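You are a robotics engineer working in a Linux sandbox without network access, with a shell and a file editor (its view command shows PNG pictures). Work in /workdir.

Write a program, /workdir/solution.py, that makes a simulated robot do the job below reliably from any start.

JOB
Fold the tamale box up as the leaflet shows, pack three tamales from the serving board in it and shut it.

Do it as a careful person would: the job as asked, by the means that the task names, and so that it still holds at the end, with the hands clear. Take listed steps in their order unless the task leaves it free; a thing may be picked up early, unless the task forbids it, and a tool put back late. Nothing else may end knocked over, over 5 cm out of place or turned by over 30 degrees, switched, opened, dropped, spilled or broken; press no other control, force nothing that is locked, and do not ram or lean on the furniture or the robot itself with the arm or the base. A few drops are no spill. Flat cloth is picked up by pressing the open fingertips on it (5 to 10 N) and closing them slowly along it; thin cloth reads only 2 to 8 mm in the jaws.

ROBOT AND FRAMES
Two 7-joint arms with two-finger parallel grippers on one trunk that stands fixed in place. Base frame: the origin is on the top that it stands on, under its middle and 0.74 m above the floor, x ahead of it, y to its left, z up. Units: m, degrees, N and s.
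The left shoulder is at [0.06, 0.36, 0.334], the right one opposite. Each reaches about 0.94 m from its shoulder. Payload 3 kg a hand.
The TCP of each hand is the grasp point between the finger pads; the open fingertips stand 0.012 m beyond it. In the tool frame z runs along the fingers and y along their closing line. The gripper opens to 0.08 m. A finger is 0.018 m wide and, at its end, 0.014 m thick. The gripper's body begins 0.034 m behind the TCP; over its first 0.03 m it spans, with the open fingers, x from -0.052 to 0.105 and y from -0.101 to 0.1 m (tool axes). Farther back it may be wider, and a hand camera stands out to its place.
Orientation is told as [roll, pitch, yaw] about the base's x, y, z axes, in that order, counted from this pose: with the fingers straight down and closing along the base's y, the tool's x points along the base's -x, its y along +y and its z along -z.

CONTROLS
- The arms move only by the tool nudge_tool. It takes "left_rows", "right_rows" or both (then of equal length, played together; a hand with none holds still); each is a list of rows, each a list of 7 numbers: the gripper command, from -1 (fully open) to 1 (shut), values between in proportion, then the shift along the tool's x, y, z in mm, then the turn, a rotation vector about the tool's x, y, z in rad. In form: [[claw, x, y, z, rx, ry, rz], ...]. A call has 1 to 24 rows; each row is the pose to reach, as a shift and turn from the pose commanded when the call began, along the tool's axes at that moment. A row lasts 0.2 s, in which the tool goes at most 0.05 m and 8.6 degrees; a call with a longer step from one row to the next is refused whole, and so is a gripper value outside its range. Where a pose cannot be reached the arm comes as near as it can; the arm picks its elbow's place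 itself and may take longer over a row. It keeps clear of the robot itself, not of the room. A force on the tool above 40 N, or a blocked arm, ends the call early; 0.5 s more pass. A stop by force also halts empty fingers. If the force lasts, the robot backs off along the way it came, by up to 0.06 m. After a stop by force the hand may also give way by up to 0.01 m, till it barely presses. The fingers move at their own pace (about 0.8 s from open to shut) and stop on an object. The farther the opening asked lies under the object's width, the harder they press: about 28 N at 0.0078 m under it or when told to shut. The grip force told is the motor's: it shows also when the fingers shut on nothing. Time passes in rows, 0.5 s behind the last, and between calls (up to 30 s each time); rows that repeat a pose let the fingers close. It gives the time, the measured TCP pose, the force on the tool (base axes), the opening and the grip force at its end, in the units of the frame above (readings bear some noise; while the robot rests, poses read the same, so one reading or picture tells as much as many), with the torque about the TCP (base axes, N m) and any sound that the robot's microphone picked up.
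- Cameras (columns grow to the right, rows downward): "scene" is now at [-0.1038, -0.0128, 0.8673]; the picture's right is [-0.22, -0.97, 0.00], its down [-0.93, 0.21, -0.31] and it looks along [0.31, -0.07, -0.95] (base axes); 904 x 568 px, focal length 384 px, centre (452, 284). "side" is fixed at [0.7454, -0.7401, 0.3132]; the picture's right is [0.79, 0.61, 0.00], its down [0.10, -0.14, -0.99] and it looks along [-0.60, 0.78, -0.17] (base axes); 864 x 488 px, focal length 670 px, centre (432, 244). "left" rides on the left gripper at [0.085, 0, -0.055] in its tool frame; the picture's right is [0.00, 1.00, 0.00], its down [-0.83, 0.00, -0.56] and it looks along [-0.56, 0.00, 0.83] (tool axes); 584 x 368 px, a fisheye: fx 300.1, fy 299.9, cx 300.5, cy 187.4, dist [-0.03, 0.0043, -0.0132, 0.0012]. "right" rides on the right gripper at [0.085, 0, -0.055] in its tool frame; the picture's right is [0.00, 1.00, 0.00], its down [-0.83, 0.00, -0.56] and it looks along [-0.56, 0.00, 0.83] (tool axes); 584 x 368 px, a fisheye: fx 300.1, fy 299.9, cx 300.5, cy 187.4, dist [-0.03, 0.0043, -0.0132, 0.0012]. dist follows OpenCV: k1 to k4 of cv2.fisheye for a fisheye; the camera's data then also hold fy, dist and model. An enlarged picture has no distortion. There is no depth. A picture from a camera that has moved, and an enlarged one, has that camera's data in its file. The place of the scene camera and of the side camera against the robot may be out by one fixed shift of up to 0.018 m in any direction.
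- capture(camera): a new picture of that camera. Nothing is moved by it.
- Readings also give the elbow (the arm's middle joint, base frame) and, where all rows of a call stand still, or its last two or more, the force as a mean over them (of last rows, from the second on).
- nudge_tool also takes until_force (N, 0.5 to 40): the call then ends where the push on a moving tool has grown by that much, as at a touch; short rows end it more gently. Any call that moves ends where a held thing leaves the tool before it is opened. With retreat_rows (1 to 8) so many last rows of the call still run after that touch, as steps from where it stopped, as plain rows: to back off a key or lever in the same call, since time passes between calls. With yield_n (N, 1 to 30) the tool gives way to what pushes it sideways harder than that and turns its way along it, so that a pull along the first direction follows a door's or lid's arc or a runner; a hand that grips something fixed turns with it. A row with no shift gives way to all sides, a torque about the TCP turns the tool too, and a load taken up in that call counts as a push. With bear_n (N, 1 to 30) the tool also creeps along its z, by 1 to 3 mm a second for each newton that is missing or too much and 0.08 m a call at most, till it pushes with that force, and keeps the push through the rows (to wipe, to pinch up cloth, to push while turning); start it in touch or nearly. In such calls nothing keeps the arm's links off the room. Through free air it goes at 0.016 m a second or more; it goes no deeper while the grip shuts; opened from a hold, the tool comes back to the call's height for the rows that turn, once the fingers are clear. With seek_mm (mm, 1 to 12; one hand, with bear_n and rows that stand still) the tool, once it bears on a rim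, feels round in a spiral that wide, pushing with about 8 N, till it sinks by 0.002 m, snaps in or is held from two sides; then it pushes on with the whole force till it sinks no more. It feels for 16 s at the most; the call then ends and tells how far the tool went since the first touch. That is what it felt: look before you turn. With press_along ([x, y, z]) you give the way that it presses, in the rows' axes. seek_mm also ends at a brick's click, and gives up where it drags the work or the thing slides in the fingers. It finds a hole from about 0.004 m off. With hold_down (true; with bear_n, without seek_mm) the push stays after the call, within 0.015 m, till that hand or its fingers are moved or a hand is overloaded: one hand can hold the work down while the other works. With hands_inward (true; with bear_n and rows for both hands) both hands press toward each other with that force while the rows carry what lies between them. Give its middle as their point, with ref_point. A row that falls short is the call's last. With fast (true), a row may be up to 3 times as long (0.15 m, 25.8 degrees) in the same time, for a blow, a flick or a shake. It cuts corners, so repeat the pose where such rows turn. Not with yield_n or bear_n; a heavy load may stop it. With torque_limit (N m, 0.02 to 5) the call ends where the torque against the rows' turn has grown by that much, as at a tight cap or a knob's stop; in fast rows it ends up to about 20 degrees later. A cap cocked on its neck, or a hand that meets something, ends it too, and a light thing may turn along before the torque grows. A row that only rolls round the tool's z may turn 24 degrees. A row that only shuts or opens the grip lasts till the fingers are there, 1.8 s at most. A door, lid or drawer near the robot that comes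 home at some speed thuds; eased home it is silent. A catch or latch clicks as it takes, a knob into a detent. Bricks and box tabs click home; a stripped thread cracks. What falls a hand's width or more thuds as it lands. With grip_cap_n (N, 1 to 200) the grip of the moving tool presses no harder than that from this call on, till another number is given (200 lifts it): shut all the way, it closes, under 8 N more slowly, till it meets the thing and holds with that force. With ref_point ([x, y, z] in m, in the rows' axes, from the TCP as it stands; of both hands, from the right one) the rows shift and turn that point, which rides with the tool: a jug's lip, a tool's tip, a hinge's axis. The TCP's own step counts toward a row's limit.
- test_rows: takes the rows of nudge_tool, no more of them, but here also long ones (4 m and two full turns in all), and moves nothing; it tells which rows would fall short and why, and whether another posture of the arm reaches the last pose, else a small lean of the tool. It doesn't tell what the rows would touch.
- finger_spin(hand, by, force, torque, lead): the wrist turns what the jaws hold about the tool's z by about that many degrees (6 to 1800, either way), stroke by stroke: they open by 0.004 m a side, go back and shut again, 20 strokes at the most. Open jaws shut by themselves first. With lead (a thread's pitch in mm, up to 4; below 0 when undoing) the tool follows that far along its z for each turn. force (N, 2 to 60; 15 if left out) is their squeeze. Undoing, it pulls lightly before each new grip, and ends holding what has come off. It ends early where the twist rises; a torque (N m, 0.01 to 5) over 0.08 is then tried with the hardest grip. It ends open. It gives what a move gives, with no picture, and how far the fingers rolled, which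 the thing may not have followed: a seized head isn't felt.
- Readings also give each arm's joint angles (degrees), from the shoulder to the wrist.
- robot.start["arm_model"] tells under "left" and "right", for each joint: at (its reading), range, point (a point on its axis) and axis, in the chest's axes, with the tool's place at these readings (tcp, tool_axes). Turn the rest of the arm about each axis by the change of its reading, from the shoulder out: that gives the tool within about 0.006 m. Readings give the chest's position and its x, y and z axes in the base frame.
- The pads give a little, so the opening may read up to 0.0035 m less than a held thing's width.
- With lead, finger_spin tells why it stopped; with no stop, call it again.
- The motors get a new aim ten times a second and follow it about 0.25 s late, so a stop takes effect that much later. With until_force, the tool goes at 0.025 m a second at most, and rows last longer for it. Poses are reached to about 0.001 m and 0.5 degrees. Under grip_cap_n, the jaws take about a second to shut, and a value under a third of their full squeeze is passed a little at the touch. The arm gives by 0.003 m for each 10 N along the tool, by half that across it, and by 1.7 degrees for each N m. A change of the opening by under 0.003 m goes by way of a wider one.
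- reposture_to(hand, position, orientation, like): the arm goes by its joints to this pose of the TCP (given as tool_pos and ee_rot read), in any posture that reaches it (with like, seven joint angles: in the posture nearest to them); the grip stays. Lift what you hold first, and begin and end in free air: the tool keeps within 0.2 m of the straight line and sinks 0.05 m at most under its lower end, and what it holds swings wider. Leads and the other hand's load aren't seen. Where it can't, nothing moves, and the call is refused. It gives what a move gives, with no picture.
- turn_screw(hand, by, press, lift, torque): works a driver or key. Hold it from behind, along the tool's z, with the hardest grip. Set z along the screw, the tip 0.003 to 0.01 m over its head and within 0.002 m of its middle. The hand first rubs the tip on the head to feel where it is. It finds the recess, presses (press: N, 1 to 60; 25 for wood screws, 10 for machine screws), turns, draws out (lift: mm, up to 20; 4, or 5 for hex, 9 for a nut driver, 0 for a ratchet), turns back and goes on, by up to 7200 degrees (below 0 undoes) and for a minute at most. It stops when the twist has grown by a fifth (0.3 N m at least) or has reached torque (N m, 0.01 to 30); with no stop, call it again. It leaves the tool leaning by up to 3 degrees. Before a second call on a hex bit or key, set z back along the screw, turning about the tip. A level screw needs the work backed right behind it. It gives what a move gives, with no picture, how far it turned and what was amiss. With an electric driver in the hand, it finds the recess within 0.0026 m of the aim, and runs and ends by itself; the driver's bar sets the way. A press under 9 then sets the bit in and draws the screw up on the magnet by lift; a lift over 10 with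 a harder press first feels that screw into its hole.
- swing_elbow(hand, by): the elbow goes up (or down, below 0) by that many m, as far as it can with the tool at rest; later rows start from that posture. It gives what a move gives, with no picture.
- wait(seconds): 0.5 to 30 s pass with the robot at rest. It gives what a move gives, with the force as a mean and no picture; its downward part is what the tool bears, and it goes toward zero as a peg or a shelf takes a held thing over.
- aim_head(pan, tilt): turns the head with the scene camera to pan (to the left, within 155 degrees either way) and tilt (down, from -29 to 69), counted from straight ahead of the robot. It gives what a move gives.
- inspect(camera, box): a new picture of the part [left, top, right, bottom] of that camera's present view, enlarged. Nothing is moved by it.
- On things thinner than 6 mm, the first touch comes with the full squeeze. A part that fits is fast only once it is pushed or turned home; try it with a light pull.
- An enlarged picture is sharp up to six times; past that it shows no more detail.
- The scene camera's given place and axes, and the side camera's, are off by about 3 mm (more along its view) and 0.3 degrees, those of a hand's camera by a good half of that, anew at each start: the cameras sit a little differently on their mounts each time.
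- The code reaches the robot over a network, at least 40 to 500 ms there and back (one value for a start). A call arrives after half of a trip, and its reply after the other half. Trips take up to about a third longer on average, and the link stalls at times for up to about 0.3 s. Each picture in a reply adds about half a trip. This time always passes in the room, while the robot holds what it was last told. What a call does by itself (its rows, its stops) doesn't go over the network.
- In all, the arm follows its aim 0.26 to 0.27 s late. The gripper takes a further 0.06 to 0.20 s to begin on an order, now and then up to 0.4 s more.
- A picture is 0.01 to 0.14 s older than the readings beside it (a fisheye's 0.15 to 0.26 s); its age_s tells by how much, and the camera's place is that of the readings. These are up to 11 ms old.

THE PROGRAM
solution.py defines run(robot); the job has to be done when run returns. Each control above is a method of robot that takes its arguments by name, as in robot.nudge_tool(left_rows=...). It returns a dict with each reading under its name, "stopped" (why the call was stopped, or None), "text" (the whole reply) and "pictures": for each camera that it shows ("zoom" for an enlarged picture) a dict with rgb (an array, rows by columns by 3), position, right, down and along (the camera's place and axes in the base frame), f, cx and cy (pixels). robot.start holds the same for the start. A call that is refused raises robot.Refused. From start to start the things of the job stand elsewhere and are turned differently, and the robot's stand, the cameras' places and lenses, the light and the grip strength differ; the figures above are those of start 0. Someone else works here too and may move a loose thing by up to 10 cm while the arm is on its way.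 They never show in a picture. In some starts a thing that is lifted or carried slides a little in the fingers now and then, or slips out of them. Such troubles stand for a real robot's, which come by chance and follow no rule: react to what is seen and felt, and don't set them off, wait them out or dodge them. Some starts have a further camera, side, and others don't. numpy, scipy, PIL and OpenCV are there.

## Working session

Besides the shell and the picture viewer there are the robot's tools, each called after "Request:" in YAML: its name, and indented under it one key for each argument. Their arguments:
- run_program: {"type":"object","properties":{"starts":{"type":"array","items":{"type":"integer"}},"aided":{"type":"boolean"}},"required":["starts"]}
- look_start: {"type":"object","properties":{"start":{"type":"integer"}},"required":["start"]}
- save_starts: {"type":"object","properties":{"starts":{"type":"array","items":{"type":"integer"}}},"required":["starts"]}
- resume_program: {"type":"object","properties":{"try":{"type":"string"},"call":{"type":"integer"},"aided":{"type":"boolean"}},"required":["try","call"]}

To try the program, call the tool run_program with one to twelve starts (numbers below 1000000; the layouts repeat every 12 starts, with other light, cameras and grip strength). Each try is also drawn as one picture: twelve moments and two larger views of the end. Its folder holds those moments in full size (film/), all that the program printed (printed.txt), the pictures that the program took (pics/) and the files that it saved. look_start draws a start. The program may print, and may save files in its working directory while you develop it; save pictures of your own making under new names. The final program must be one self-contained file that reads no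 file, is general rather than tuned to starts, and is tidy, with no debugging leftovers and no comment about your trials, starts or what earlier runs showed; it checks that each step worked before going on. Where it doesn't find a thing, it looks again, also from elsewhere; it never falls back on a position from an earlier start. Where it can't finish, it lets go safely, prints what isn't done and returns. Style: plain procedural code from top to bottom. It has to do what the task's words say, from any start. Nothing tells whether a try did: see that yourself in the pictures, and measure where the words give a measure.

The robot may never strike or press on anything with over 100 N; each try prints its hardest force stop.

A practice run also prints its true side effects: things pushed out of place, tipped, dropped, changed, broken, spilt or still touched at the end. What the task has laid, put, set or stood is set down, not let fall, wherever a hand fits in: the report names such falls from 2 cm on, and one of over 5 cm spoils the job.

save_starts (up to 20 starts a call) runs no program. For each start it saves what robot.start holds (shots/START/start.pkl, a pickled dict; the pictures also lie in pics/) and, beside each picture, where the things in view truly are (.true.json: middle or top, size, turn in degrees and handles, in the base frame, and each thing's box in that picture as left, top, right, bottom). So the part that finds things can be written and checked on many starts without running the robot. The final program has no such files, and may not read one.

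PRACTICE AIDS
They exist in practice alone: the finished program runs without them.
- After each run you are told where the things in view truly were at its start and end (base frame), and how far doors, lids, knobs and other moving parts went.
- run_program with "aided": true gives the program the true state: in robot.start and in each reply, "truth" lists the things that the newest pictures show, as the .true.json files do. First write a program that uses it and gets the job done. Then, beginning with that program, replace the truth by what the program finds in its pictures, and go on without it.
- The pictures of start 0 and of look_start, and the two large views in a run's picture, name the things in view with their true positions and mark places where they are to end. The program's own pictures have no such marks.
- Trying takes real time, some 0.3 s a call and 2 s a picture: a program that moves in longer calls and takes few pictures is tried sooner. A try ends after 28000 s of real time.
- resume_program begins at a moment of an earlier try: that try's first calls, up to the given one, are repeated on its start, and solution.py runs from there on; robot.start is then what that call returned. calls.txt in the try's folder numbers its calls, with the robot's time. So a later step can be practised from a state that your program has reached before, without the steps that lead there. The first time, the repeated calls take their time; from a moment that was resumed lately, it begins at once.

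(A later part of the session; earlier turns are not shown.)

```bash
cd /workdir/dev; for f in base.py ops.py s1.py s2.py s3.py; do echo "#### $f"; cat $f; done
```

```text
#### base.py
import numpy as np, cv2, time, re
from scipy.spatial.transform import Rotation as Rot
DOWN = np.diag([-1.0, 1.0, -1.0])
X, Y, Z = np.eye(3)
OPEN, SHUT = -1.0, 1.0
class S: pass
class Abort(Exception): pass
def rot(axis, deg): return Rot.from_rotvec(np.asarray(axis, float) * np.radians(deg)).as_matrix()
def cs(a): return np.cos(np.radians(a)), np.sin(np.radians(a))
def claw(w): return float(np.clip(1 - w / 40, -1, 1))
def reading(h, name): return S.last[S.arm[h] + '_' + name]
def measured(h):
    R = S.M @ Rot.from_euler('xyz', reading(h, 'ee_rot'), degrees=True).as_matrix() @ DOWN @ S.M
    return 1000 * S.M @ reading(h, 'tool_pos'), R
def force(h):
    f = S.last.get(S.arm[h] + '_mean force', reading(h, 'wrist_force'))
    return rot(Z, -S.box[2]) @ S.M @ f
def begin(robot, m):
    S.robot = robot; S.last = robot.start; S.m = m; S.M = np.diag([1.0, m, 1.0])
    S.arm = {'L': 'left', 'F': 'right'} if m > 0 else {'L': 'right', 'F': 'left'}
    S.cmd = {h: measured(h) for h in 'LF'}
    S.grip = {h: claw(1000 * reading(h, 'opening')) for h in 'LF'}
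    S.box = np.zeros(3); S.model = getattr(S, 'model', None) or robot.start.get('arm_model') or __import__('pickle').load(open('/workdir/shots/0/start.pkl', 'rb'))['arm_model']
def pose(x, y, z, yaw=0, lx=0, ly=0, frame=(0, 0, 0)):
    F = rot(Z, frame[2])
    R = F @ rot(Y, lx) @ rot(X, -ly) @ rot(Z, yaw) @ DOWN
    return F @ [x, y, z] + [frame[0], frame[1], 0] - 12 * R[:, 2], R
S.up = S.pitch = 0
def at(x, y, z, yaw=0, lx=0, ly=0):
    p, R = pose(x, y, z, yaw, lx, ly); F = rot(Z, S.box[2]) @ rot(X, S.pitch)
    return F @ p + [S.box[0], S.box[1], S.up], F @ R
def tip(h, p=None):
    p, R = p or measured(h)
    return rot(X, -S.pitch) @ rot(Z, -S.box[2]) @ (p + 12 * R[:, 2] - [S.box[0], S.box[1], S.up])
def shifted(p, x=0, y=0, z=0): return p[0] + rot(Z, S.box[2]) @ [x, y, z], p[1]
def between(a, b, t):
    return a[0] + (b[0] - a[0]) * t, a[1] @ Rot.from_rotvec(Rot.from_matrix(a[1].T @ b[1]).as_rotvec() * t).as_matrix()
def row(base, p, g):
    turn = S.m * S.M @ Rot.from_matrix(base[1].T @ p[1]).as_rotvec()
    return [float(v) for v in (g, *(S.M @ base[1].T @ (p[0] - base[0])), *turn)]
def steps(paths, step, turn):
    """The paths cut into rows: a list of {hand: (place, axes, claw)}."""
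    rows = []; now = {h: (*S.cmd[h], S.grip[h]) for h in paths}
    for goals in zip(*paths.values()):
        goals = {h: (*goal, now[h][2])[:3] for h, goal in zip(paths, goals)}
        count = max(max(np.linalg.norm(goals[h][0] - now[h][0]) / step, np.degrees(Rot.from_matrix(now[h][1].T @ goals[h][1]).magnitude()) / turn) for h in paths)
        count = max(1, int(np.ceil(count - 1e-6)))
        rows += [{h: (*between(now[h], goals[h], (k + 1) / count), goals[h][2]) for h in paths} for k in range(count)]
        now = goals
    return rows
def play(rows, tag, **kw):
    """Returns the rows that are left after a stop."""
    done = 0
    for part in np.array_split(np.arange(len(rows)), -(-len(rows) // 24)):
        S.last = S.robot.nudge_tool(**{S.arm[h] + '_rows': [row(S.cmd[h], rows[i][h][:2], rows[i][h][2]) for i in part] for h in rows[0]}, **kw)
        short = [k for k in S.last if 'out of reach' in k]
        if short: print('   SHORT', tag, [(k[:5], S.last[k][:150]) for k in short])
        if S.last['stopped'] or short:
            k = re.search(r'row (\d+)', S.last['stopped'] or '')
            left = rows[part[0] + max(0, min(int(k.group(1)), len(part)) - (1 if 'held thing' in S.last['stopped'] else 3)):] if k else rows[part[-1]:]
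            for h in 'LF' if S.last['stopped'] else rows[0]: S.cmd[h] = measured(h)
            for h in rows[0]: S.grip[h] = left[0][h][2]
            return left
        for h, (p, R, g) in rows[part[-1]].items(): S.cmd[h], S.grip[h] = (p, R), g
    return []
def move(step=40, turn=8.0, settle=0, tag='', L=None, F=None, gentle=False, **kw):
    paths = {h: p for h, p in (('L', L), ('F', F)) if p}; aims = {h: (*S.cmd[h], S.grip[h]) for h in 'LF'}
    rows = steps(paths, step, turn); rows += rows[-1:] * settle
    for k in range(14):
        rows = play(rows, tag, **kw)
        if not rows or gentle or 'until_force' in kw: break
        why = S.last['stopped'] or ''
        if not ('held thing left' in why and k < 13 or k < 3 and step <= 10 and 'passed its limit' in why):
            show(tag, paths); posture('L'); posture('F'); S.fails = getattr(S, 'fails', 0) + 1
            if S.fails > getattr(S, 'allow', 0): raise Abort()
            return S.last
        print('   STOP', tag, S.last['stopped'][8:100], len(rows))
        rows = [{**aims, **r} for r in rows]; rows = steps({h: [rows[0][h]] for h in 'LF'}, *((step, turn) if 'held thing' in why else (2, 2))) + rows[1:] + rows[-1:]
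    if 'bear_n' in kw:
        for h in paths: S.cmd[h] = measured(h)
    show(tag, paths)
    return S.last
def grip(h, g, settle=1, **kw): return move(**{h: [(*S.cmd[h], g)]}, settle=settle, **kw)
# ---- practice helpers
def r1(v): return '[' + ' '.join(f'{x:.1f}' for x in v) + ']'
def things(): return {t['name'].replace('tamale box ', ''): t for t in S.last.get('truth', [])}
def hinges():
    near, far = ('left', 'right') if S.m > 0 else ('right', 'left')
    out = []
    for k, v in sorted(things().items()):
        if 'now' in v and abs(v['now']) > 1.5 and not any(w in k for w in getattr(S, 'quiet', ())):
            k = k.replace(near, 'N').replace(far, 'F').replace('front ear', 'fe').replace('back ear', 'be').replace('lid wing', 'wg').replace('side', 's').replace(' wall', '').replace('wall ', '').replace(' ', '')
            out.append(f"{k}={v['now']:.0f}")
    for k in ('box leaflet', 'serving board'):
        if k in things():
            c = 1000 * np.array(things()[k]['centre']); S.seen = getattr(S, 'seen', {})
            if np.abs(c - S.seen.setdefault(k, c)).max() > 1.5: out.append(f'MOVED {k} {r1(c - S.seen[k])}'); S.seen[k] = c
    b = things().get('tamale box')
    if b: out.append(f"box={r1(truepose())}" + (f" tilt={b['tilt']}" if b['tilt'] else ''))
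    return ' '.join(out)
def truepose():
    b = things()['tamale box']
    yaw = b['yaw'] if S.m > 0 else 180 - b['yaw']
    return np.array([1000 * b['centre'][0], 1000 * S.m * b['centre'][1], (yaw + 180) % 360 - 180])
def show(tag, hands):
    st = S.last['stopped'] or ''
    if getattr(S, 'verbose', 0):
        for h in hands: print(f"   {h} {[int(v) for v in measured(h)[0]]} q", [int(v) for v in reading(h, 'joint angles')])
    if (not tag or tag in ('swing', 'park')) and not st:
        text = hinges()
        if 'MOVED' in text: print('   ', S.last['t'], text)
        return
    s = f"{tag} t={S.last['t']:.0f}"
    for h in hands: s += f" {h}={r1(tip(h))} e={r1(tip(h) - tip(h, S.cmd[h]))} f={r1(force(h))} q4,5={int(reading(h, 'joint angles')[3])},{int(reading(h, 'joint angles')[4])}"
    print(s, 'touch' if 'as much as was asked' in st else st[8:90], '|', hinges())
def snap(*cams):
    for c in cams:
        try: S.last = {**S.last, 'truth': S.robot.capture(camera=c).get('truth', [])}
        except S.robot.Refused: pass
    print('   SNAP', hinges())
def reach(h, poses):
    r = S.robot.test_rows(**{S.arm[h] + '_rows': [row(S.cmd[h], p, S.grip[h]) for p in poses]})
    return r['text'][:170]
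def aided_begin(robot):
    b = [t for t in robot.start['truth'] if t['name'] == 'tamale box'][0]
    begin(robot, 1 if abs(b['yaw']) < 90 else -1)
    S.box = truepose(); hinges()
def press(h, p, newtons, tag=''):
    move(**{h: [shifted(p, z=10)]}, settle=2)
    move(**{h: [shifted(p, z=-newtons / 3.3)]}, step=2.5, settle=3, tag=tag)
import re
def first_short(h, via, poses):
    t = S.robot.test_rows(**{S.arm[h] + '_rows': [row(S.cmd[h], p, S.grip[h]) for p in via + poses]})['text']
    m = re.search(r'fall short: row ([\d, ]+) \(row \d+: ([^;]*)', t)
    if not m: return len(poses), ''
    k = [int(v) for v in m.group(1).split(',')]
    return k[0] - 1 - len(via), m.group(2).replace("the arm would meet the robot's ", '').replace(' at its end (1 is at the shoulder)', '').replace('joint ', 'j')
def posture(h): print('   ', h, 'q', [int(v) for v in reading(h, 'joint angles')], 'elbow', [int(v) for v in 1000 * S.M @ reading(h, 'elbow')])
def run(robot):
    try: main(robot)
    except Abort: snap('side'); print('ABORTED')
    except robot.Refused as e: print('REFUSED', e)
#### ops.py
from scipy.optimize import least_squares
def chain(h, q):
    """Tool place, tool axes and the points on the joints' axes at these joint angles."""
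    m = S.model['left' if h == 'L' else 'right']; R = np.eye(3); t = np.array([0, 0, 334.0]); points = []
    for p, a, d in zip(1000 * np.array(m['point']), m['axis'], q - np.array(m['at'])):
        points.append(R @ p + t); R = R @ rot(a / np.linalg.norm(a), d); t = points[-1] - R @ p
    return R @ m['tcp'] * 1000 + t, R @ np.array(m['tool_axes']).T, points
def elbow_out(h, points):
    """How far the elbow stands off the upright plane through shoulder and wrist, in degrees, away from the mast."""
    line = points[5] - points[1]; line /= np.linalg.norm(line); arm = points[3] - points[1]
    return np.degrees(np.arctan2(arm @ np.cross(Z, line) * (1 if h == 'L' else -1), arm @ (Z - line * line[2])))
def joints_for(h, goal, out):
    side = 1 if h == 'L' else -1; p, R = goal
    def miss(q):
        a, B, points = chain(h, q)
        return np.r_[a - p, 200 * Rot.from_matrix(B @ R.T).as_rotvec(), elbow_out(h, points) - out]
    azimuth = np.degrees(np.arctan2(360 - side * p[1], p[0] - 60))
    yaw = (side * np.degrees(np.arctan2(-R[1, 0], -R[0, 0])) + 250) % 360 - 250
    q = least_squares(miss, [azimuth - 2 * out, 15 + abs(out) / 2, 2 * out, 150, -out, 30, azimuth + yaw + out], xtol=1e-5, max_nfev=60).x
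    twin = np.r_[q[0] % 360 - 180, -q[1], q[2] % 360 - 180, q[3:]]
    return min(q, twin, key=lambda v: (np.abs(v[[0, 2]]).max() > 162, v[1] < 0))
def go(h, goal, out, tag=''):
    p, R = goal; like = np.array(out, float) if np.ndim(out) else joints_for(h, goal, out)
    for k in range(2):
        try:
            S.last = S.robot.reposture_to(hand=S.arm[h], position=list(S.M @ p / 1000), like=list(like),
                                          orientation=list(Rot.from_matrix(S.M @ R @ S.M @ DOWN).as_euler('xyz', degrees=True)))
            break
        except S.robot.Refused:
            print('   REFUSED', h, [int(v) for v in reading(h, 'joint angles')], [int(v) for v in like])
            if k == 0: move(**{h: [goal]}, step=25, turn=6, settle=1)
    S.cmd[h] = goal; show(tag, h)
    if S.last['stopped']: raise Abort()
    miss = np.abs(like - reading(h, 'joint angles')).max()
    if miss > 15: print('   POSTURE', [int(v) for v in like], [int(v) for v in reading(h, 'joint angles')])
def locate():
    S.last = S.robot.wait(seconds=0.5); S.box = truepose()
def lift(h, dz=60):
    move(**{h: [shifted(S.cmd[h], z=z) for z in (2.5, 5, 7.5, 10, 14, 20, dz)]}, step=20)
PARK = {'L': (350, 170, 320, -60), 'F': (330, -170, 220, 45)}
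def park(*hands, via=()):
    move(**{h: list(via) + [pose(*PARK[h])] for h in hands}, settle=1, tag='park')
def spot(x, y):
    """The place on the flat blank (box frame) nearest to a place on the table."""
    p = (rot(Z, -S.box[2]) @ [x - S.box[0], y - S.box[1], 0])[:2]
    return min((np.clip(p, lo, hi) for lo, hi in (([-100, -65], [100, 65]), ([-50, -125], [50, 200]))), key=lambda q: np.hypot(*(q - p)))
def slide(goal, x, y, yaw):
    start = S.box
    move(F=[(*at(x, y, 75, yaw), OPEN), at(x, y, 13, yaw)], step=25, settle=2)
    move(F=[at(x, y, 0, yaw)], step=2.5, settle=3, tag='press')
    move(F=[pose(x, y, 0, yaw, frame=start + t * (goal - start)) for t in np.linspace(0, 1, 5)[1:]], step=4.5, turn=3, settle=2, tag='slide')
    lift('F', 75); locate()
def fetch(goal):
    for k in range(5):
        miss = np.array(goal) - S.box
        if np.hypot(*miss[:2]) < 9 and abs(miss[2]) < 4: return
        slide(S.box + 1.1 * miss, *spot(170, 70), 20 - S.box[2] - miss[2] / 2)
def against(point, normals, yaw, lx=0, ly=0):
    """Pose whose shut fingertips touch the planes through a point (box frame)."""
    R = pose(0, 0, 0, yaw, lx, ly)[1]; point = np.array(point, float)
    for n in normals:
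        v = -R.T @ n
        point = point + n * (5.5 * abs(v[0]) + 14 * abs(v[1]) - 3.5 * v[2] + 3.5 * np.hypot(v[0], v[2]))
    return at(*point, yaw, lx, ly)
def other(h): return 'F' if h == 'L' else 'L'
def rest_on(h, x, y, *hand):
    move(**{h: [against([x, y, 12], [Z], *hand)]}, step=25, settle=2)
    move(**{h: [against([x, y, 2], [Z], *hand)]}, step=2.5, settle=1)
def bear(h, newtons=23):
    for k in range(3):
        miss = newtons - force(h)[2]
        if abs(miss) < 3 or (k and hasattr(S, 'mock')): break
        move(**{h: [shifted(S.cmd[h], z=-np.clip(miss / 3, -3, 7.5))]}, step=2.5, settle=3, tag='bear')
def raise_flap(h, hinge, u, width, hand0, hand1, push, final=92, over=0, far=None):
    go = lambda path, **kw: move(**{h: path}, **kw)
    hinge = np.array([*hinge, 0.0]); hand0 = np.array(hand0, float); hand1 = np.array(hand1, float)
    edge = lambda out, z: against(hinge + u * out + Z * z, [u, Z], *(hand0 + (hand1 - hand0) * np.clip(1 - out / (width - 6), 0, 1)))
    height = lambda: (tip(h) - tip(h, edge(width, 0)))[2]
    go([edge(width + 5, 12)], step=18, settle=1)
    go([edge(width + 5, 3)], step=3, settle=2)
    offset = height() - 3
    go([edge(width + 5, -0.6 - offset)], step=0.6, settle=2, tag='land', gentle=True)
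    bear(other(h))
    low = 0.7 - min(offset, 1.0) * 0.5
    out = width - push / 3
    go([edge(width + 5, low), edge(width + 5, low), edge(out, low)], step=1.0, settle=3, tag='push')
    for k in range(3):
        miss = push - u @ force(h)
        if miss < 1.5 or hasattr(S, 'mock'): break
        out -= min(miss / 2.2, 4)
        go([edge(out, low)], step=1.2, settle=2, tag='push')
    off = 0 if hasattr(S, 'mock') else u @ (tip(h) - tip(h, edge(width, 0))) + 0.5
    S.box[:2] += (rot(Z, S.box[2]) @ u * off)[:2]; out -= off
    arc = lambda a: edge(out - width * (1 - cs(a)[0]) - a / 18, low + (width - 4) * cs(a)[1])
    go([arc(a) for a in np.arange(3, 58, 3)], settle=1, tag='arc')
    go([edge(width * 0.9, width * 0.85), edge(width + 3, width * 0.55), edge(width + 3, 6)], step=6, settle=1, tag='drop')
    face = lambda a: edge(0.55 * width / np.tan(np.radians(a)), 0.55 * width)
    go([edge(width * 0.88, 7), edge(width * 0.72, width * 0.385), edge(width * 0.5, width * 0.52), face(75), face(final)], step=4, settle=2, tag='up')
    if over:
        def lie(a, r=width - 15):
            c, n = cs(a); return against(hinge + u * (r * c + 1.5 * n) + Z * (1.5 + r * n - 1.5 * c), [u * n - Z * c], *hand1)
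        go([lie(a, width - 15 + (far or 0) * t) for t, a in zip(np.linspace(0, 1, 5), np.linspace(128, over, 5))], step=2.5, settle=2, tag='over')
        if far is not None: go([shifted(S.cmd[h], z=-4)], step=1.5, settle=2, tag='flat')
        go([lie(a) for a in (140, 120, 100, 80, 65)] + [edge(0.5 * width, width + 25)], step=8, settle=1, tag='back'); return
    go([edge(0.2 * width, 0.62 * width), edge(0.75 * width, width), edge(0.8 * width, width + 25)], step=8, settle=1, tag='back')
S.ly = 0
def wall_pose(s, y, r, lean, yaw, out=0, ly=0):
    ly = ly + S.ly
    c, n = cs(lean)
    return at(s * (86.5 + out - r * n), y, 1.5 + r * c, yaw, -s * lean, ly)
def pinch(h, s, y, yaw, psi, lean=0, out=8, width=64, r=20, enter=None, via=(0, 0, 0)):
    enter = y if enter is None else enter
    grip(h, claw(width), 0); go(h, shifted(wall_pose(s, enter, 80, lean, yaw, out, -8), *via), psi)
    if any(via): move(**{h: [wall_pose(s, enter, 70, lean, yaw, out, 0)]}, step=14)
    move(**{h: [wall_pose(s, enter, r + 8, lean, yaw, out, -4), wall_pose(s, y, r, lean, yaw, out)]}, step=14, settle=1)
    move(**{h: [(*wall_pose(s, y, r, lean, yaw, out * (1 - t)), claw(width * (1 - t))) for t in np.linspace(0, 1, 8)[1:]]}, step=10, settle=4, tag='pinch')
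    S.hold = (h, s, y, yaw, r); S.lean = lean
def tilt(lean):
    h, s, y, yaw, r = S.hold
    move(**{h: [wall_pose(s, y, r, a, yaw) for a in np.linspace(S.lean, lean, 8)[1:]]}, settle=2, tag='lean'); S.lean = lean
def carry(goal, lean=None):
    h, s, y, yaw, r = S.hold; start = np.r_[S.box, S.up, S.pitch]; path = []; lean = S.lean if lean is None else lean; goal = (*goal, 0, 0)[:5]
    for t in np.linspace(0, 1, 7)[1:]:
        now = start + t * (np.array(goal) - start); S.box, S.up, S.pitch = now[:3], now[3], now[4]; path.append(wall_pose(s, y, r, S.lean + t * (lean - S.lean), yaw))
    move(**{h: path}, step=10, turn=4, settle=2, tag='carry'); S.lean = lean
def release():
    h, s, y, yaw, r = S.hold
    move(**{h: [(*wall_pose(s, y, r, S.lean, yaw, 10 * t), claw(60 * t)) for t in (0.25, 0.5, 0.75, 1)]}, settle=2)
    move(**{h: [wall_pose(s, y, 85, S.lean, yaw, 10)]}, step=15, tag='release')
def fold_ear(h, s, e, start, hand, out, final=112, width=40):
    def post(x, y, z):
        p, R = at(s * x, e * y, z, *hand); across = rot(Z, S.box[2]) @ X
        return p - s * np.sign(R[:, 1] @ across) * R[:, 1] * (width / 2 + 7), R
    arc = lambda a: post(86.5 - min(42, 57 - a / 8) * cs(a)[1], 71 + min(42, 57 - a / 8) * cs(a)[0], 18 + min(a, 90) / 5)
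    grip(h, claw(width), 0); go(h, post(start, 108, 90), out); move(**{h: [post(start, 108, 14)]}, step=15)
    move(**{h: [arc(a) for a in np.arange(0, 61, 15)]}, step=6, tag='ear60')
    move(**{h: [arc(a) for a in np.linspace(75, final, 7)]}, step=7, settle=2, tag='earmax')
    move(**{h: [arc(a) for a in np.linspace(final, final * 0.55 - 25, 5)[1:]] + [shifted(arc(final * 0.55 - 35), z=65)]}, step=14, tag='earoff'); record('ear', 'LF')
def resume(robot, m, grips):
    begin(robot, m); S.grip = grips; locate(); hinges()
#### s1.py
ASIDE = {'L': (335, 190, 270, -20, 15), 'F': (335, -230, 190, 30, 12)}
def aside(h): go(h, pose(*ASIDE[h]), 30, 'aside')
def survey():
    move(**{h: [(np.r_[S.cmd[h][0][:2], 345], S.cmd[h][1])] for h in 'LF'})
    move(L=[pose(470, 380, 340, -60)], F=[pose(400, -300, 330, 40)], settle=1); record('L1', 'SL')
    move(F=[pose(300, -150, 320, 90)], settle=1); record('F1', 'F')
    move(F=[pose(330, 20, 320, 170)], settle=1); record('F2', 'F')
    edge = leaflet()
    if edge is not None:
        middle, along = edge; out = np.array([along[1], -along[0]])
        foot = min((middle + along * (y - middle[1]) / along[1])[0] for y in (60, 260)); push = min(43, 372 - foot); print('FOOT', foot)
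        if push > 6:
            frame = (*middle, np.degrees(np.arctan2(out[1], out[0]))); finger = lambda x, z: pose(x, 0, z, 0, -20, 0, frame)
            move(F=[pose(300, 40, 260, 60), (*finger(-30, 110), OPEN), finger(-20, 18)], step=25, settle=1, tag='near')
            move(F=[finger(push - 1, 18)], step=4, settle=2, tag='shove'); move(F=[finger(push - 25, 22), finger(push - 40, 110), pose(300, 40, 240, 20)], step=25, tag='shoved')
    move(F=[pose(330, -260, 300, 30)])
    move(L=[pose(360, 60, 340, -170)], settle=1); record('L2', 'L')
    move(L=[pose(330, 20, 300, -20), pose(280, 0, 130, -20)], tag='pre'); go('L', pose(280, 20, 130, -20, 10), 25); aside('L')
def sides(foot):
    move(F=[pose(250, -60, 200, 20), pose(170, 70, 100, 20)], tag='pre'); go('F', pose(170, 70, 100, 20), 20); locate()
    fetch([min(165, foot - 185), 115, 10])
    grip('F', OPEN, 0); go('F', at(-55, -5, 60, 15), 25)
    rest_on('F', -55, -5, 15)
    grip('L', SHUT, 0); go('L', at(165, 5, 100, 0, 15), 37)
    raise_flap('L', (86.5, 5), X, 52, (0, 0, 0), (0, 28, 0), 14, 85)
    aside('L'); lift('F', 90); aside('F'); locate()
    pinch('L', 1, -45, -90, 20, 0, 14, 72, 16); tilt(26)
    carry([min(227, foot - 125), 135, 11]); release(); aside('L'); locate()
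    grip('F', SHUT, 0); go('F', at(-143, -15, 80, 0, 15), 30); move(F=[at(-153, -15, 30, 0, 15)], tag='come')
    grip('L', claw(36), 0); go('L', at(70, -10, 90, -30, 10), 35)
    rest_on('L', 58, -10, -30)
    raise_flap('F', (-86.5, -15), -X, 52, (0, 15, 0), (0, -4, 0), 14, 118, 155)
    go('F', pose(130, 0, 110, 30, 15), 20); aside('F'); lift('L', 25); move(L=[at(65, -35, 95, -45, 12)]); locate()
#### s2.py
def ears(foot):
    pinch('L', 1, 48, -90, 4, 10, 6, 72, 22, -40)
    carry([foot - 170, 88, -3], 0)
    fold_ear('F', 1, -1, 114, (93, -13, -12), 20)
    carry([foot - 142, 150, 16], 8)
    fold_ear('F', -1, -1, 132, (93, -8, -12), 8)
    go('F', at(-20, -150, 100, 45, -5, -5), 10)
    carry([foot - 143, 132, 16], 0)
#### s3.py
def P(x, y, z, w=0, lx=0, ly=0, yaw=0):
    """Pose that has the outer corner of the finger on the box's side at a point."""
    p, R = at(x, y, z, yaw, lx, ly); return p - R[:, 1] * (w / 2 + 14), R, claw(w)
def front_up(x, push=5):
    go('F', P(x, -196, 60)[:2], 10); record('front')
    move(F=[P(x, -196, 12)], step=18, settle=1); move(F=[P(x, -196, 3)], step=3, settle=2)
    offset = tip('F')[2] - 3
    move(F=[P(x, -196, -0.6 - offset)], step=0.6, settle=2, tag='land', gentle=True)
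    low = 0.7 - min(offset, 1.0) * 0.5; y = -183 + push / 3
    move(F=[P(x, -196, low), P(x, -196, low), P(x, y, low)], step=1.0, settle=3, tag='push')
    for k in range(3):
        miss = push + force('F')[1]
        if miss < 1 or hasattr(S, 'mock'): break
        y += min(miss / 2, 3); move(F=[P(x, y, low)], step=1.0, settle=2, tag='push')
    curl = lambda a: P(x, y + 109 - 51.5 * cs(a)[0] - 7 * cs(1.85 * a)[0] - 50.5 * cs(2.6 * a)[0] + a / 8, low + 51.5 * cs(a)[1] + 7 * cs(1.85 * a)[1] + 49 * cs(2.6 * a)[1])
    move(F=[curl(a) for a in np.arange(1, 14.5, 1)], settle=1, tag='arc')
    move(F=[P(x, -150, 52), P(x, -130, 55)], step=4, settle=1, tag='B')
def J(x, y, z, w, lx=0, ly=0):
    """Pose that has the inner corner of the outer finger at a point."""
    p, R = at(x, y, z, 0, lx, ly); return p + R[:, 1] * w / 2, R, claw(w)
def front_second(x):
    move(F=[P(x, -160, 56), P(x, -190, 55), J(x, -190, 55, 72), J(x, -184, 14, 66)], step=10, settle=1, tag='drop')
    move(F=[J(x, -125.5 - 57 * cs(a)[0] - 1.5, 57 * cs(a)[1] - 18, 57 * cs(a)[0] * 1.2) for a in np.arange(35, 91, 5)], step=6, settle=4, tag='pinch')
    print(reading('F', 'opening'))
    hold = lambda a: (*at(x, -75.5 - 51.5 * cs(a)[0], 39 + 51.5 * cs(a)[1]), SHUT)
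    for a0 in (0, 45): move(F=[hold(a) for a in np.arange(a0 + 5, a0 + 46, 5)], step=6, settle=2, tag='lift')
    move(F=[J(x, -85, 90, 25), J(x, -105, 90, 45), J(x, -130, 95, 70), J(x, -150, 120, 70), P(x, -160, 115), P(x, -160, 50)], step=12, settle=1, tag='round'); record('round', 'LF')
def roll(x0, x):
    for p in ((x0, -100, 52, 0, 0, -6), (x0 * 0.5 + x * 0.5, -74, 62, 12, -3, -12), (x, -54, 68, 28, -7, -15), (x, -36, 66, 32, -7, -15), (x, -24, 58, 42, -7, -15), (x, -22, 44, 43, -7, -12), (x, -26, 32, 38, -7, -8),
              (x, -32, 22, 31, -7, -4), (x, -42, 21.5, 21, -7, 0)):
        move(F=[P(*p)], step=4, settle=2, tag=f'r{p[1]},{p[2]}')
def heard():
    for line in S.last['text'].split('\n'):
        if 'sound' in line or 'click' in line or 'heard' in line: print('      ', line)
def seat(x=-45):
    clicks = 0
    for k in range(4):
        move(F=[P(x, -42, 22, 21, -7), P(x, -48, 24 + k, 15, -7), P(x, -53, 24.5 + k, 9, -7)], step=2, settle=1, gentle=True)
        grip('F', SHUT, 3, tag='shut', gentle=True); w = 1000 * reading('F', 'opening'); print('OPENING', w)
        if w < 10.8 or hasattr(S, 'mock'):
            grip('F', claw(6), 3, tag='light', gentle=True); print('OPENING', reading('F', 'opening'), reading('F', 'grasp_force'))
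            move(F=[(*P(x, -53, 3, 9, -7)[:2], claw(6))], step=1.5, settle=2, tag='down', until_force=30); clicks += S.last.get('heard', '').count('click')
        print('CLICKS', clicks)
        move(F=[(*P(x, -53, 20, 9, -7)[:2], claw(20)), P(x, -38, 22, 28, -7)], step=4, tag='open', gentle=True); clicks += S.last.get('heard', '').count('click')
        if clicks >= 2 or hasattr(S, 'mock'): break
    lift('F', 70); record('seated', 'LF')
```

```bash
cd /workdir/dev; for f in s4.py s5.py s6.py e41.py ../v/truth.py ../v/t.py; do echo "#### $f"; cat $f; done
```

```text
#### s4.py
def back_ears(foot):
    aside('F'); carry([min(190, foot - 150), -20, 5]); release(); aside('L'); locate()
    S.ly = -4; pinch('F', 1, -45, 90, 45, 0, 0, 50, 24)
    carry([*S.box, 45]); carry([283, -145, 33, 45])
    fold_ear('L', 1, 1, 114, (-90, -12, 12), 30, 160)
    carry([295, -118, 28, 45])
    fold_ear('L', -1, 1, 132, (-90, -12, 12), 31, 160)
    aside('L'); carry([176, -22, -3, 45]); carry([176, -22, -3]); release(); S.ly = 0; locate()
def near_wing(foot):
    grip('L', SHUT, 0); grip('F', SHUT, 0); hold = (-50, 16, -15)
    go('F', at(0, 40, 130, 80, 5, -5), 35)
    go('L', at(60, 208, 80, *hold), 29); rest_on('L', 60, 208, *hold)
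    go('F', against([-131, 206, 80], [-X, Z], 90, 0, 2), 38)
    raise_flap('F', (-82, 206), -X, 44, (90, 0, 2), (90, -28, 4), 7, 118, 172, 12)
def far_wing(foot):
    lift('L', 70); aside('L'); locate()
    go('F', at(-50, 200, 80, 52, -2, -16), 39); rest_on('F', -50, 200, 52, -2, -16)
    go('L', against([131, 202, 80], [X, Z], 0, 3, -5), 14)
    raise_flap('L', (82, 202), X, 44, (0, 3, -5), (0, 28, -5), 14, 118, 172, 4)
#### s5.py
def lid_point(back, lid, s):
    return np.array([74 + 54 * cs(back)[0] + s * cs(back + lid)[0], 1.5 + 54 * cs(back)[1] + s * cs(back + lid)[1]])
def on_flap(back, flap, r, w, x=-45, slant=0, lid=0):
    a = back + lid + flap; y, z = lid_point(back, lid, 137) + r * np.array(cs(a))
    p, R = at(x, y, z, -180, 0, 90 - a); turned = R @ rot(Y, slant)
    return p + 12 * (R[:, 2] - turned[:, 2]), turned, claw(w)
def both(goal, lid_hand, count=8, **kw):
    h, s, y, yaw, r = S.hold; start = np.r_[S.box, S.up, S.pitch]; F = []; L = []
    for t in np.linspace(0, 1, count + 1)[1:]:
        now = start + t * (np.array(goal) - start); S.box, S.up, S.pitch = now[:3], now[3], now[4]
        F.append(wall_pose(s, y, r, 0, yaw)); L.append(lid_hand(t))
    move(F=F, L=L, step=10, turn=3, settle=2, **kw)
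def tuck_flap(foot, skip=0):
  if not skip:
    lift('F', 70); aside('L'); go('F', at(60, 0, 130, 80, 5, 5), 40); locate()
    S.ly = -9; pinch('F', 1, -45, 90, 45, 0, 0, 50, 24, via=(25, 25, 0))
    carry([*S.box, 45]); carry([290, -140, 20, 50]); carry([340, -300, 20, 75]); carry([340, -310, 20, 110, 42])
    grip('L', claw(60), 0); go('L', on_flap(-2, 0, 80, 60)[:2], 53)
    move(L=[on_flap(-2, 0, 20, 60)], step=10, settle=1); record('flap', 'LF')
    move(L=[on_flap(-2, 0, 20, w) for w in (45, 30, 15, 5)], settle=3, tag='flapgrip')
  if 1:
    both([340, -295, 20, 100, 20], lambda t: on_flap(0, 60 * t, 20, 5), tag='flap60')
    both([340, -285, 20, 85, -5], lambda t: on_flap(0, 60 + 60 * t, 20, 5), tag='flap120')
    move(L=[on_flap(0, a, 20, 5) for a in np.linspace(120, 60, 7)[1:]], step=10, turn=4, tag='flapback')
#### s6.py
def on_lid(back, lid, s, x, yaw, lx, ly):
    """Pose whose shut fingers touch the lid from behind, their ends s from its hinge."""
    c, n = cs(back + lid); normal = np.array([0, n, -c])
    if back + lid > 90 - ly: return against(np.array([x, *lid_point(back, lid, s)]) + 1.5 * normal, [normal], yaw, lx, ly)
    c, n = cs(90 - ly); normal = np.array([0, n, -c])
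    return against(np.array([x, *lid_point(back, lid, 137)]) + 1.5 * normal - (137 - s) * np.array([0, c, n]), [normal], yaw, lx, ly)
def tipped(x, y, yaw, pitch):
    """The tray's pose when it is tipped up on its front edge."""
    c, n = cs(pitch); return np.array([*(np.array([x, y, 0]) - rot(Z, yaw) @ Y * 75.5 * (1 - c))[:2], yaw, 75.5 * n, pitch])
def place(state): S.box, S.up, S.pitch = np.array(state[:3], float), state[3], state[4]
def together(states, lid_hand, **kw):
    h, s, y, yaw, r = S.hold; F = []; L = []
    for t, state in zip(np.linspace(0, 1, len(states) + 1)[1:], states):
        place(state); F.append(wall_pose(s, y, r, 0, yaw)); L.append(lid_hand(t))
    move(F=F, L=L, step=10, turn=3, settle=2, **kw)
def hook(back, lean, s, below=0, x=-55, w=76):
    c, n = cs(back); p, R = at(x, *(lid_point(back, 0, s) + (1.5 + below) * np.array([n, -c])), -180, -12 * cs(back)[1], lean)
    return p + R[:, 1] * w / 2, R, claw(w)
def line(a, b, count=8): return [np.add(a, t * np.subtract(b, a)) for t in np.linspace(0, 1, count + 1)[1:]]
def back_up(foot):
    move(L=[on_flap(0, 60, 20, 40), on_flap(0, 60, 65, 60)], step=15)
    high, low = (340, -310, 20, 110, 42), (350, -270, 20, 70, 0)
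    together(line(np.r_[S.box, S.up, S.pitch], high), lambda t: hook(0, 30 + 55 * t, 175, -55 * (1 - t) + 28 * t), tag='round')
    move(L=[hook(0, 85, 121, 26)], step=12, settle=1, tag='under')
    together(line(high, low, 14), lambda t: hook(-4 + 97 * t, 85 - 48 * t, 120 - 4 * t), tag='back90')
    move(L=[hook(93 - 58 * t, 37 + 11 * t, 116 + 4 * t) for t in np.linspace(0, 1, 8)[1:]], step=14, turn=4, tag='let')
    move(L=[hook(35, 48, 170, 10), pose(310, 40, 260, -150, 5, 10)], step=20, tag='off'); aside('L')
    home = (min(245, foot - 100), -42, -2)
    carry([*home, 55]); carry(home); release(); S.ly = 0; go('F', pose(470, -400, 280, 30), 15); locate()
def tamales():
    found = [(1000 * S.M @ t['centre'], (S.m * t['yaw'] + 90) % 180 - 90) for t in S.robot.capture(camera='scene')['truth'] + S.robot.start['truth'][:0] if t['name'] == 'tamale']
    return sorted(found, key=lambda t: -t[0][0])
def pack(foot):
    record('board')
    for k, ((x, y, z), yaw) in enumerate(tamales()):
        if k == 2:
            move(L=[(*at(0, 3, 130, -90), SHUT), at(0, 3, 40, -90)], step=25); move(L=[at(0, 3, 9, -90)], step=6, settle=1)
            move(L=[(*at(0, 3, 9, -90), claw(w)) for w in (8, 16, 24, 32, 37, 41)], settle=3, tag='spread'); move(L=[(*at(0, 3, 9, -90), claw(36)), at(0, 3, 130, -90)], step=25)
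        grip('L', claw(58), 0); go('L', pose(x, y, 130, yaw - 90, 0, 7), 10); record('tamale', 'L')
        move(L=[pose(x, y, 45, yaw - 90, 0, 7)], step=25); move(L=[pose(x, y, 18, yaw - 90, 0, 7)], step=8, settle=1)
        grip('L', claw(24), 4, tag='take'); print(reading('L', 'opening'))
        move(L=[pose(x, y, 130, yaw - 90, 0, 7)], step=20, settle=5, tag='lifted'); print(reading('L', 'opening'))
        slot = (37, -37, 0)[k]
        move(L=[at(slot, 3, 130, -90, 0, 7)], step=25); move(L=[at(slot, 3, 30, -90, 0, 7)], step=20); move(L=[at(slot, 3, 9.5, -90, 0, 7)], step=5, settle=2, tag='laid')
        grip('L', claw(41), 3); move(L=[at(slot, 3, 130, -90, 0, 7)], step=20, tag='up'); record('packed', 'L')
    print([(r1(rot(Z, -S.box[2]) @ (p - [*S.box[:2], 0])), a) for p, a in tamales()])
YAWL = 0; XL = 15; LX = 8
def astride(lid, s, w=None, lean=None):
    """Open jaws over the lid's hinge: one fingertip on the lid, s from the hinge, the other behind the back wall."""
    c, n = cs(91 + lid); on = lid_point(91, lid, s) + 2.5 * np.array([n, -c]); gap = np.array([74.8, 45]) - on
    if w is None: w, lean = np.hypot(*gap), np.degrees(np.arctan2(-gap[1], gap[0]))
    c, n = cs(lean); return (*at(XL, *(on + w / 2 * np.array([c, -n])), YAWL, LX, lean), claw(w))
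def shut(foot, skip=0):
    hand = lambda back, lid, s, lx, ly, yaw=-95: on_lid(back, lid, s, XL, yaw, lx, ly)
    def front(y, z, ly):
        p, R = against([45, y, z], [-Y], 92, 10, ly); return p - R[:, 1] * 46, R
    def tuck(lid, flap, r):
        c, n = cs(91 + lid + flap); y, z = lid_point(91, lid, 137) + r * np.array([c, n]) + 1.5 * np.array([n, -c]); return front(y, z - 2.5, -16)
    aside('L'); grip('L', SHUT, 0); grip('F', claw(78), 0); locate()
    go('F', front(-86, 90, -8), 30); move(F=[front(-84, 20, -8), front(-76.5, 20, -8)], step=10, settle=1, tag='block')
    go('L', shifted(hand(28, 0, 136, 22, 12), y=10, z=60), 35); move(L=[hand(28, 0, 136, 22, 12)], step=12, tag='behind')
    move(L=[hand(28 + 63 * t, 8 * t, 136 - 16 * min(1, 1.5 * t), 22 - 8 * t, 12 + 12 * min(1, 2 * t)) for t in np.linspace(0, 1, 9)[1:]], step=10, settle=1, tag='back90')
    move(L=[hand(91, 8 + 40 * t, 120 - 28 * t, 14 - 6 * t, 24, -95 + 95 * max(0, 1.5 * t - 0.5)) for t in np.linspace(0, 1, 13)[1:]], step=8, settle=1, tag='lid48')
    move(F=[front(-104, 24, -10), front(-120, 60, -12), front(-118, 95, -16)], step=10, tag='unblock')
    move(L=[hand(91, a, s, 8, 24, 0) for a, s in ((53, 86), (58, 80), (62, 75))], step=5, settle=1, tag='lid62')
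    move(L=[astride(62, 68, 20, 26), astride(62, 66, 50, 28), astride(62, 64, 78, 30), astride(62, 62, 78, 35), astride(62, 62)], step=5, turn=2, settle=2, tag='astride'); record('astride')
    move(F=[tuck(62, 45, 36)], step=10, tag='ready')
    for a, r in ((75, 31), (90, 28), (106, 26)):
        move(F=[tuck(62, a, r)], L=[S.cmd['L']], step=4, settle=2, tag=f'tuck{a}')
    for a in (67, 72, 76):
        move(F=[tuck(a, 106 - (a - 62) * 0.3, 25)], L=[astride(a, 62)], step=3, settle=2, tag=f'lid{a}')
    move(F=[front(-100, 68, -16), front(-105, 120, -12)], step=10, tag='away'); record('away')
    move(L=[astride(a, 62) for a in (80, 84, 88, 91)], step=3, settle=3, tag='lid91', until_force=20); heard()
    move(L=[astride(88, 62, 76, 8)], step=3); lift('L', 70); aside('L'); locate()
#### e41.py
import pickle
LOOKS = []; LOG = []; say = print
def print(*a):
    LOG.append(' '.join(map(str, a))); open('log.txt', 'a').write(LOG[-1] + '\n')
def run(robot):
    try: main(robot)
    except Abort: print('ABORTED'); record('abort')
    except robot.Refused as e: print('REFUSED', e)
    finally: say('\n'.join(l[:200] for l in LOG[-4 if 'ABORTED' in LOG else -1:]))
def record(tag, cams='SLF'):
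    seen = {}; pics = {}
    for c in cams:
        if c == 'S':
            k = S.robot.start['pictures']['scene']; d = S.M @ [S.box[0], S.box[1] + 50, 0] / 1000 - k['position']; u, v = [k['f'] * (d @ k[a]) / (d @ k['along']) + k[b] for a, b in (('right', 'cx'), ('down', 'cy'))]; w = k['f'] * 0.36
            r = S.robot.inspect(camera='scene', box=[int(u - w), int(v - 0.7 * w), int(u + w), int(v + 0.7 * w)]); pic = r['pictures']['zoom']
        else: r = S.robot.capture(camera=S.arm[c]); pic = r['pictures'][S.arm[c]]
        pics[c] = {**pic, 'rgb': cv2.imencode('.png', pic['rgb'])[1]}; seen.update({(t['name'], tuple(t.get('centre', ()))): t for t in r['truth']})
    S.last = {**S.last, 'truth': list(seen.values())}
    LOOKS.append(dict(tag=tag, pics=pics, truth=S.last['truth'], m=S.m, box=np.r_[S.box, S.up, S.pitch], t=S.last['t'], q={h: np.array(reading(h, 'joint angles')) for h in 'LF'}, tool={h: measured(h) for h in 'LF'}, w={h: 1000 * reading(h, 'opening') for h in 'LF'}))
    pickle.dump(LOOKS, open('looks.pkl', 'wb'))
def locate():
    S.last = S.robot.wait(seconds=0.5); record('locate'); S.box = truepose(); print('LOCATE', hinges())
def leaflet():
    t = [t for t in S.robot.start['truth'] if t['name'] == 'box leaflet' and t['centre'][0] > 0]
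    if not t: return None
    a = np.radians(t[0]['yaw']); u = np.array([np.cos(a), np.sin(a)]); c = 1000 * np.array(t[0]['centre'][:2]) + 96.5 * np.array([u[1], -u[0]])
    return c * [1, S.m], u * [1, S.m]
def main(robot):
    aided_begin(robot); foot = 370; survey()
    sides(foot); ears(foot); bear('L', 15); front_up(-15); front_second(-15); roll(-15, -45); seat(); S.quiet = ('front', 'inner', 'top', 'side')
    back_ears(foot); near_wing(foot); far_wing(foot); tuck_flap(foot); back_up(foot); pack(foot); shut(foot)
#### ../v/truth.py
def r1(v): return '[' + ' '.join(f'{x:.1f}' for x in v) + ']'
PIV={k:np.array([*v,1.5]) for k,v in {'floor':(0,0),'far':(86.5,0),'near':(-86.5,0),'front':(0,-74),'back':(0,74),'rim':(0,-127.1),'inner':(0,-133.9),'lid':(0,127),'flap':(0,265.2),'far_wing':(82,196.2),'near_wing':(-82,196.2),'far_front_ear':(113.7,-70.7),'near_front_ear':(-113.7,-70.7),'far_back_ear':(113.7,70.7),'near_back_ear':(-113.7,70.7)}.items()}
def truth_of(truth,m,prev=None,exact=True):
    b=dict(prev or dict.fromkeys((*POSE,*PANELS,'tilt'),0.)); near,far=('left','right') if m>0 else ('right','left'); piv={}
    for t in truth:
        n=t['name']
        if n=='tamale box': b.update(x=1000*t['centre'][0],y=1000*m*t['centre'][1],yaw=((t['yaw'] if m>0 else 180-t['yaw'])+180)%360-180,up=max(0,1000*t['centre'][2]-2),tilt=t['tilt']); piv['floor']=1000*np.array(t['centre'])*[1,m,1]
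        elif 'now' in t and n.startswith('tamale box '):
            k=n[11:].replace(near,'near').replace(far,'far').replace(' side','').replace('wall top','rim').replace(' wall','').replace('lid ','').replace(' ','_'); b[k]=t['now']; piv[k]=1000*np.array(t['pivot'])*[1,m,1]
    if exact and 'floor' in piv and len(piv)>2:
        idx={k:i for i,k in enumerate(PANELS)}; flat=b['tilt']<1
        def res(v):
            R,t=frames({**b,**dict(zip(POSE,v))}); return np.r_[np.concatenate([(R[idx[k]]@PIV[k]+t[idx[k]]-p)*(1 if flat or k in('floor','far','near','front','back') else .5) for k,p in piv.items()]),v[4]*(30 if flat else 0.02),v[3]*(30 if flat and b['up']<1 else 0)]
        b.update(zip(POSE,least_squares(res,[b['x'],b['y'],b['yaw'],b['up'],0],xtol=1e-4,diff_step=1e-4).x))
    return b
#### ../v/t.py
import pickle,sys,glob,time,collections
exec(''.join(open('/workdir/p/'+f).read() for f in ('a_motion.py','b_vision.py')))
exec(open('/workdir/v/truth.py').read())
S.robot=SimpleNamespace(start=pickle.load(open('/workdir/shots/0/start.pkl','rb')))
def loadrun(run): return pickle.load(open(f'/workdir/runs/{run}/looks.pkl','rb'))
def setlook(l):
    global measured,reading
    S.mirror=l['m']; S.M=np.diag([1.,l['m'],1])
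    measured=lambda h:l['tool'][h]
    reading=lambda h,k:l['q'][h] if k=='joint angles' else l['w'][h]/1000
def views_of(l,cams='SLF'):
    setlook(l); return [make_view(c,{**p,'rgb':cv2.imdecode(p['rgb'],1)}) for c,p in l['pics'].items() if c in cams]
def draw(view,box,w=900,caps=True):
    im=np.ascontiguousarray(view.data['rgb'][...,::-1]); k=w/im.shape[1]
    if caps:
        h,ww=im.shape[:2]; d=view.data; u,v=np.meshgrid((np.arange(0,ww,4)-d['cx'])/d['f'],(np.arange(0,h,4)-d['cy'])/d['f']); r=np.hypot(u,v)+1e-9
        ray=unit((np.stack([u/r*np.sin(r),v/r*np.sin(r),np.cos(r)],2) if d.get('model') else np.stack([u,v,u*0+1],2))@view.axes.T)
        hid=cv2.resize(hidden(view,view.eye+ray*np.where(ray[...,2:]<-.05,view.eye[2]/-np.minimum(ray[...,2:],-.05),2000)).astype(np.uint8),(ww,h))>0
        im[hid]=im[hid]*0.8+np.array([50,0,0])
    im=cv2.resize(im,None,fx=k,fy=k,interpolation=cv2.INTER_AREA)
    if box:
        keep,points,out=silhouette(view,frames(box),3); offset,clear,_=edge_offsets(view,points,out,2)
        for p,o,c in zip((pixels(view,points)+.5)*k-.5,offset,clear):
            if np.isfinite(c): cv2.circle(im,tuple(np.int32(p*16)),20,(0,255,0) if abs(o)<1.5 and c>.5 else (0,0,255),-1,cv2.LINE_AA,4)
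    return im
def montage(ims,n):
    h=max(i.shape[0] for i in ims); ims=[np.pad(i,((0,h-i.shape[0]),(0,0),(0,0))) for i in ims]
    while len(ims)%n: ims.append(ims[0]*0)
    cv2.imwrite('/tmp/m.png',np.vstack([np.hstack(ims[i:i+n]) for i in range(0,len(ims),n)]))
def calib(L):
    S.seats={c:np.zeros(6) for c in 'SLF'}
    vs=[v for l in L[:4] for v in views_of(l)]; T=truth_of(L[0]['truth'],L[0]['m'],truth_of(L[2]['truth'],L[0]['m']))
    b=search(vs[0],{**dict.fromkeys((*POSE,*PANELS),0.),'x':200,'y':100},160,45)
    b=fit(vs[:1],b,dict(x=20,y=20,yaw=5))[0]
    bh=fit(vs[1:],b,dict(x=30,y=30,yaw=5),spans=(25,18,12,8,5,3))[0]
    S.seats['S'][:2]+=[bh['x']-b['x'],bh['y']-b['y']]; correct(vs[0])
    return vs,fit(vs,bh,dict(x=20,y=20,yaw=5),spans=(6,4,3,2,2,2),cameras='SLF')[0],T
```

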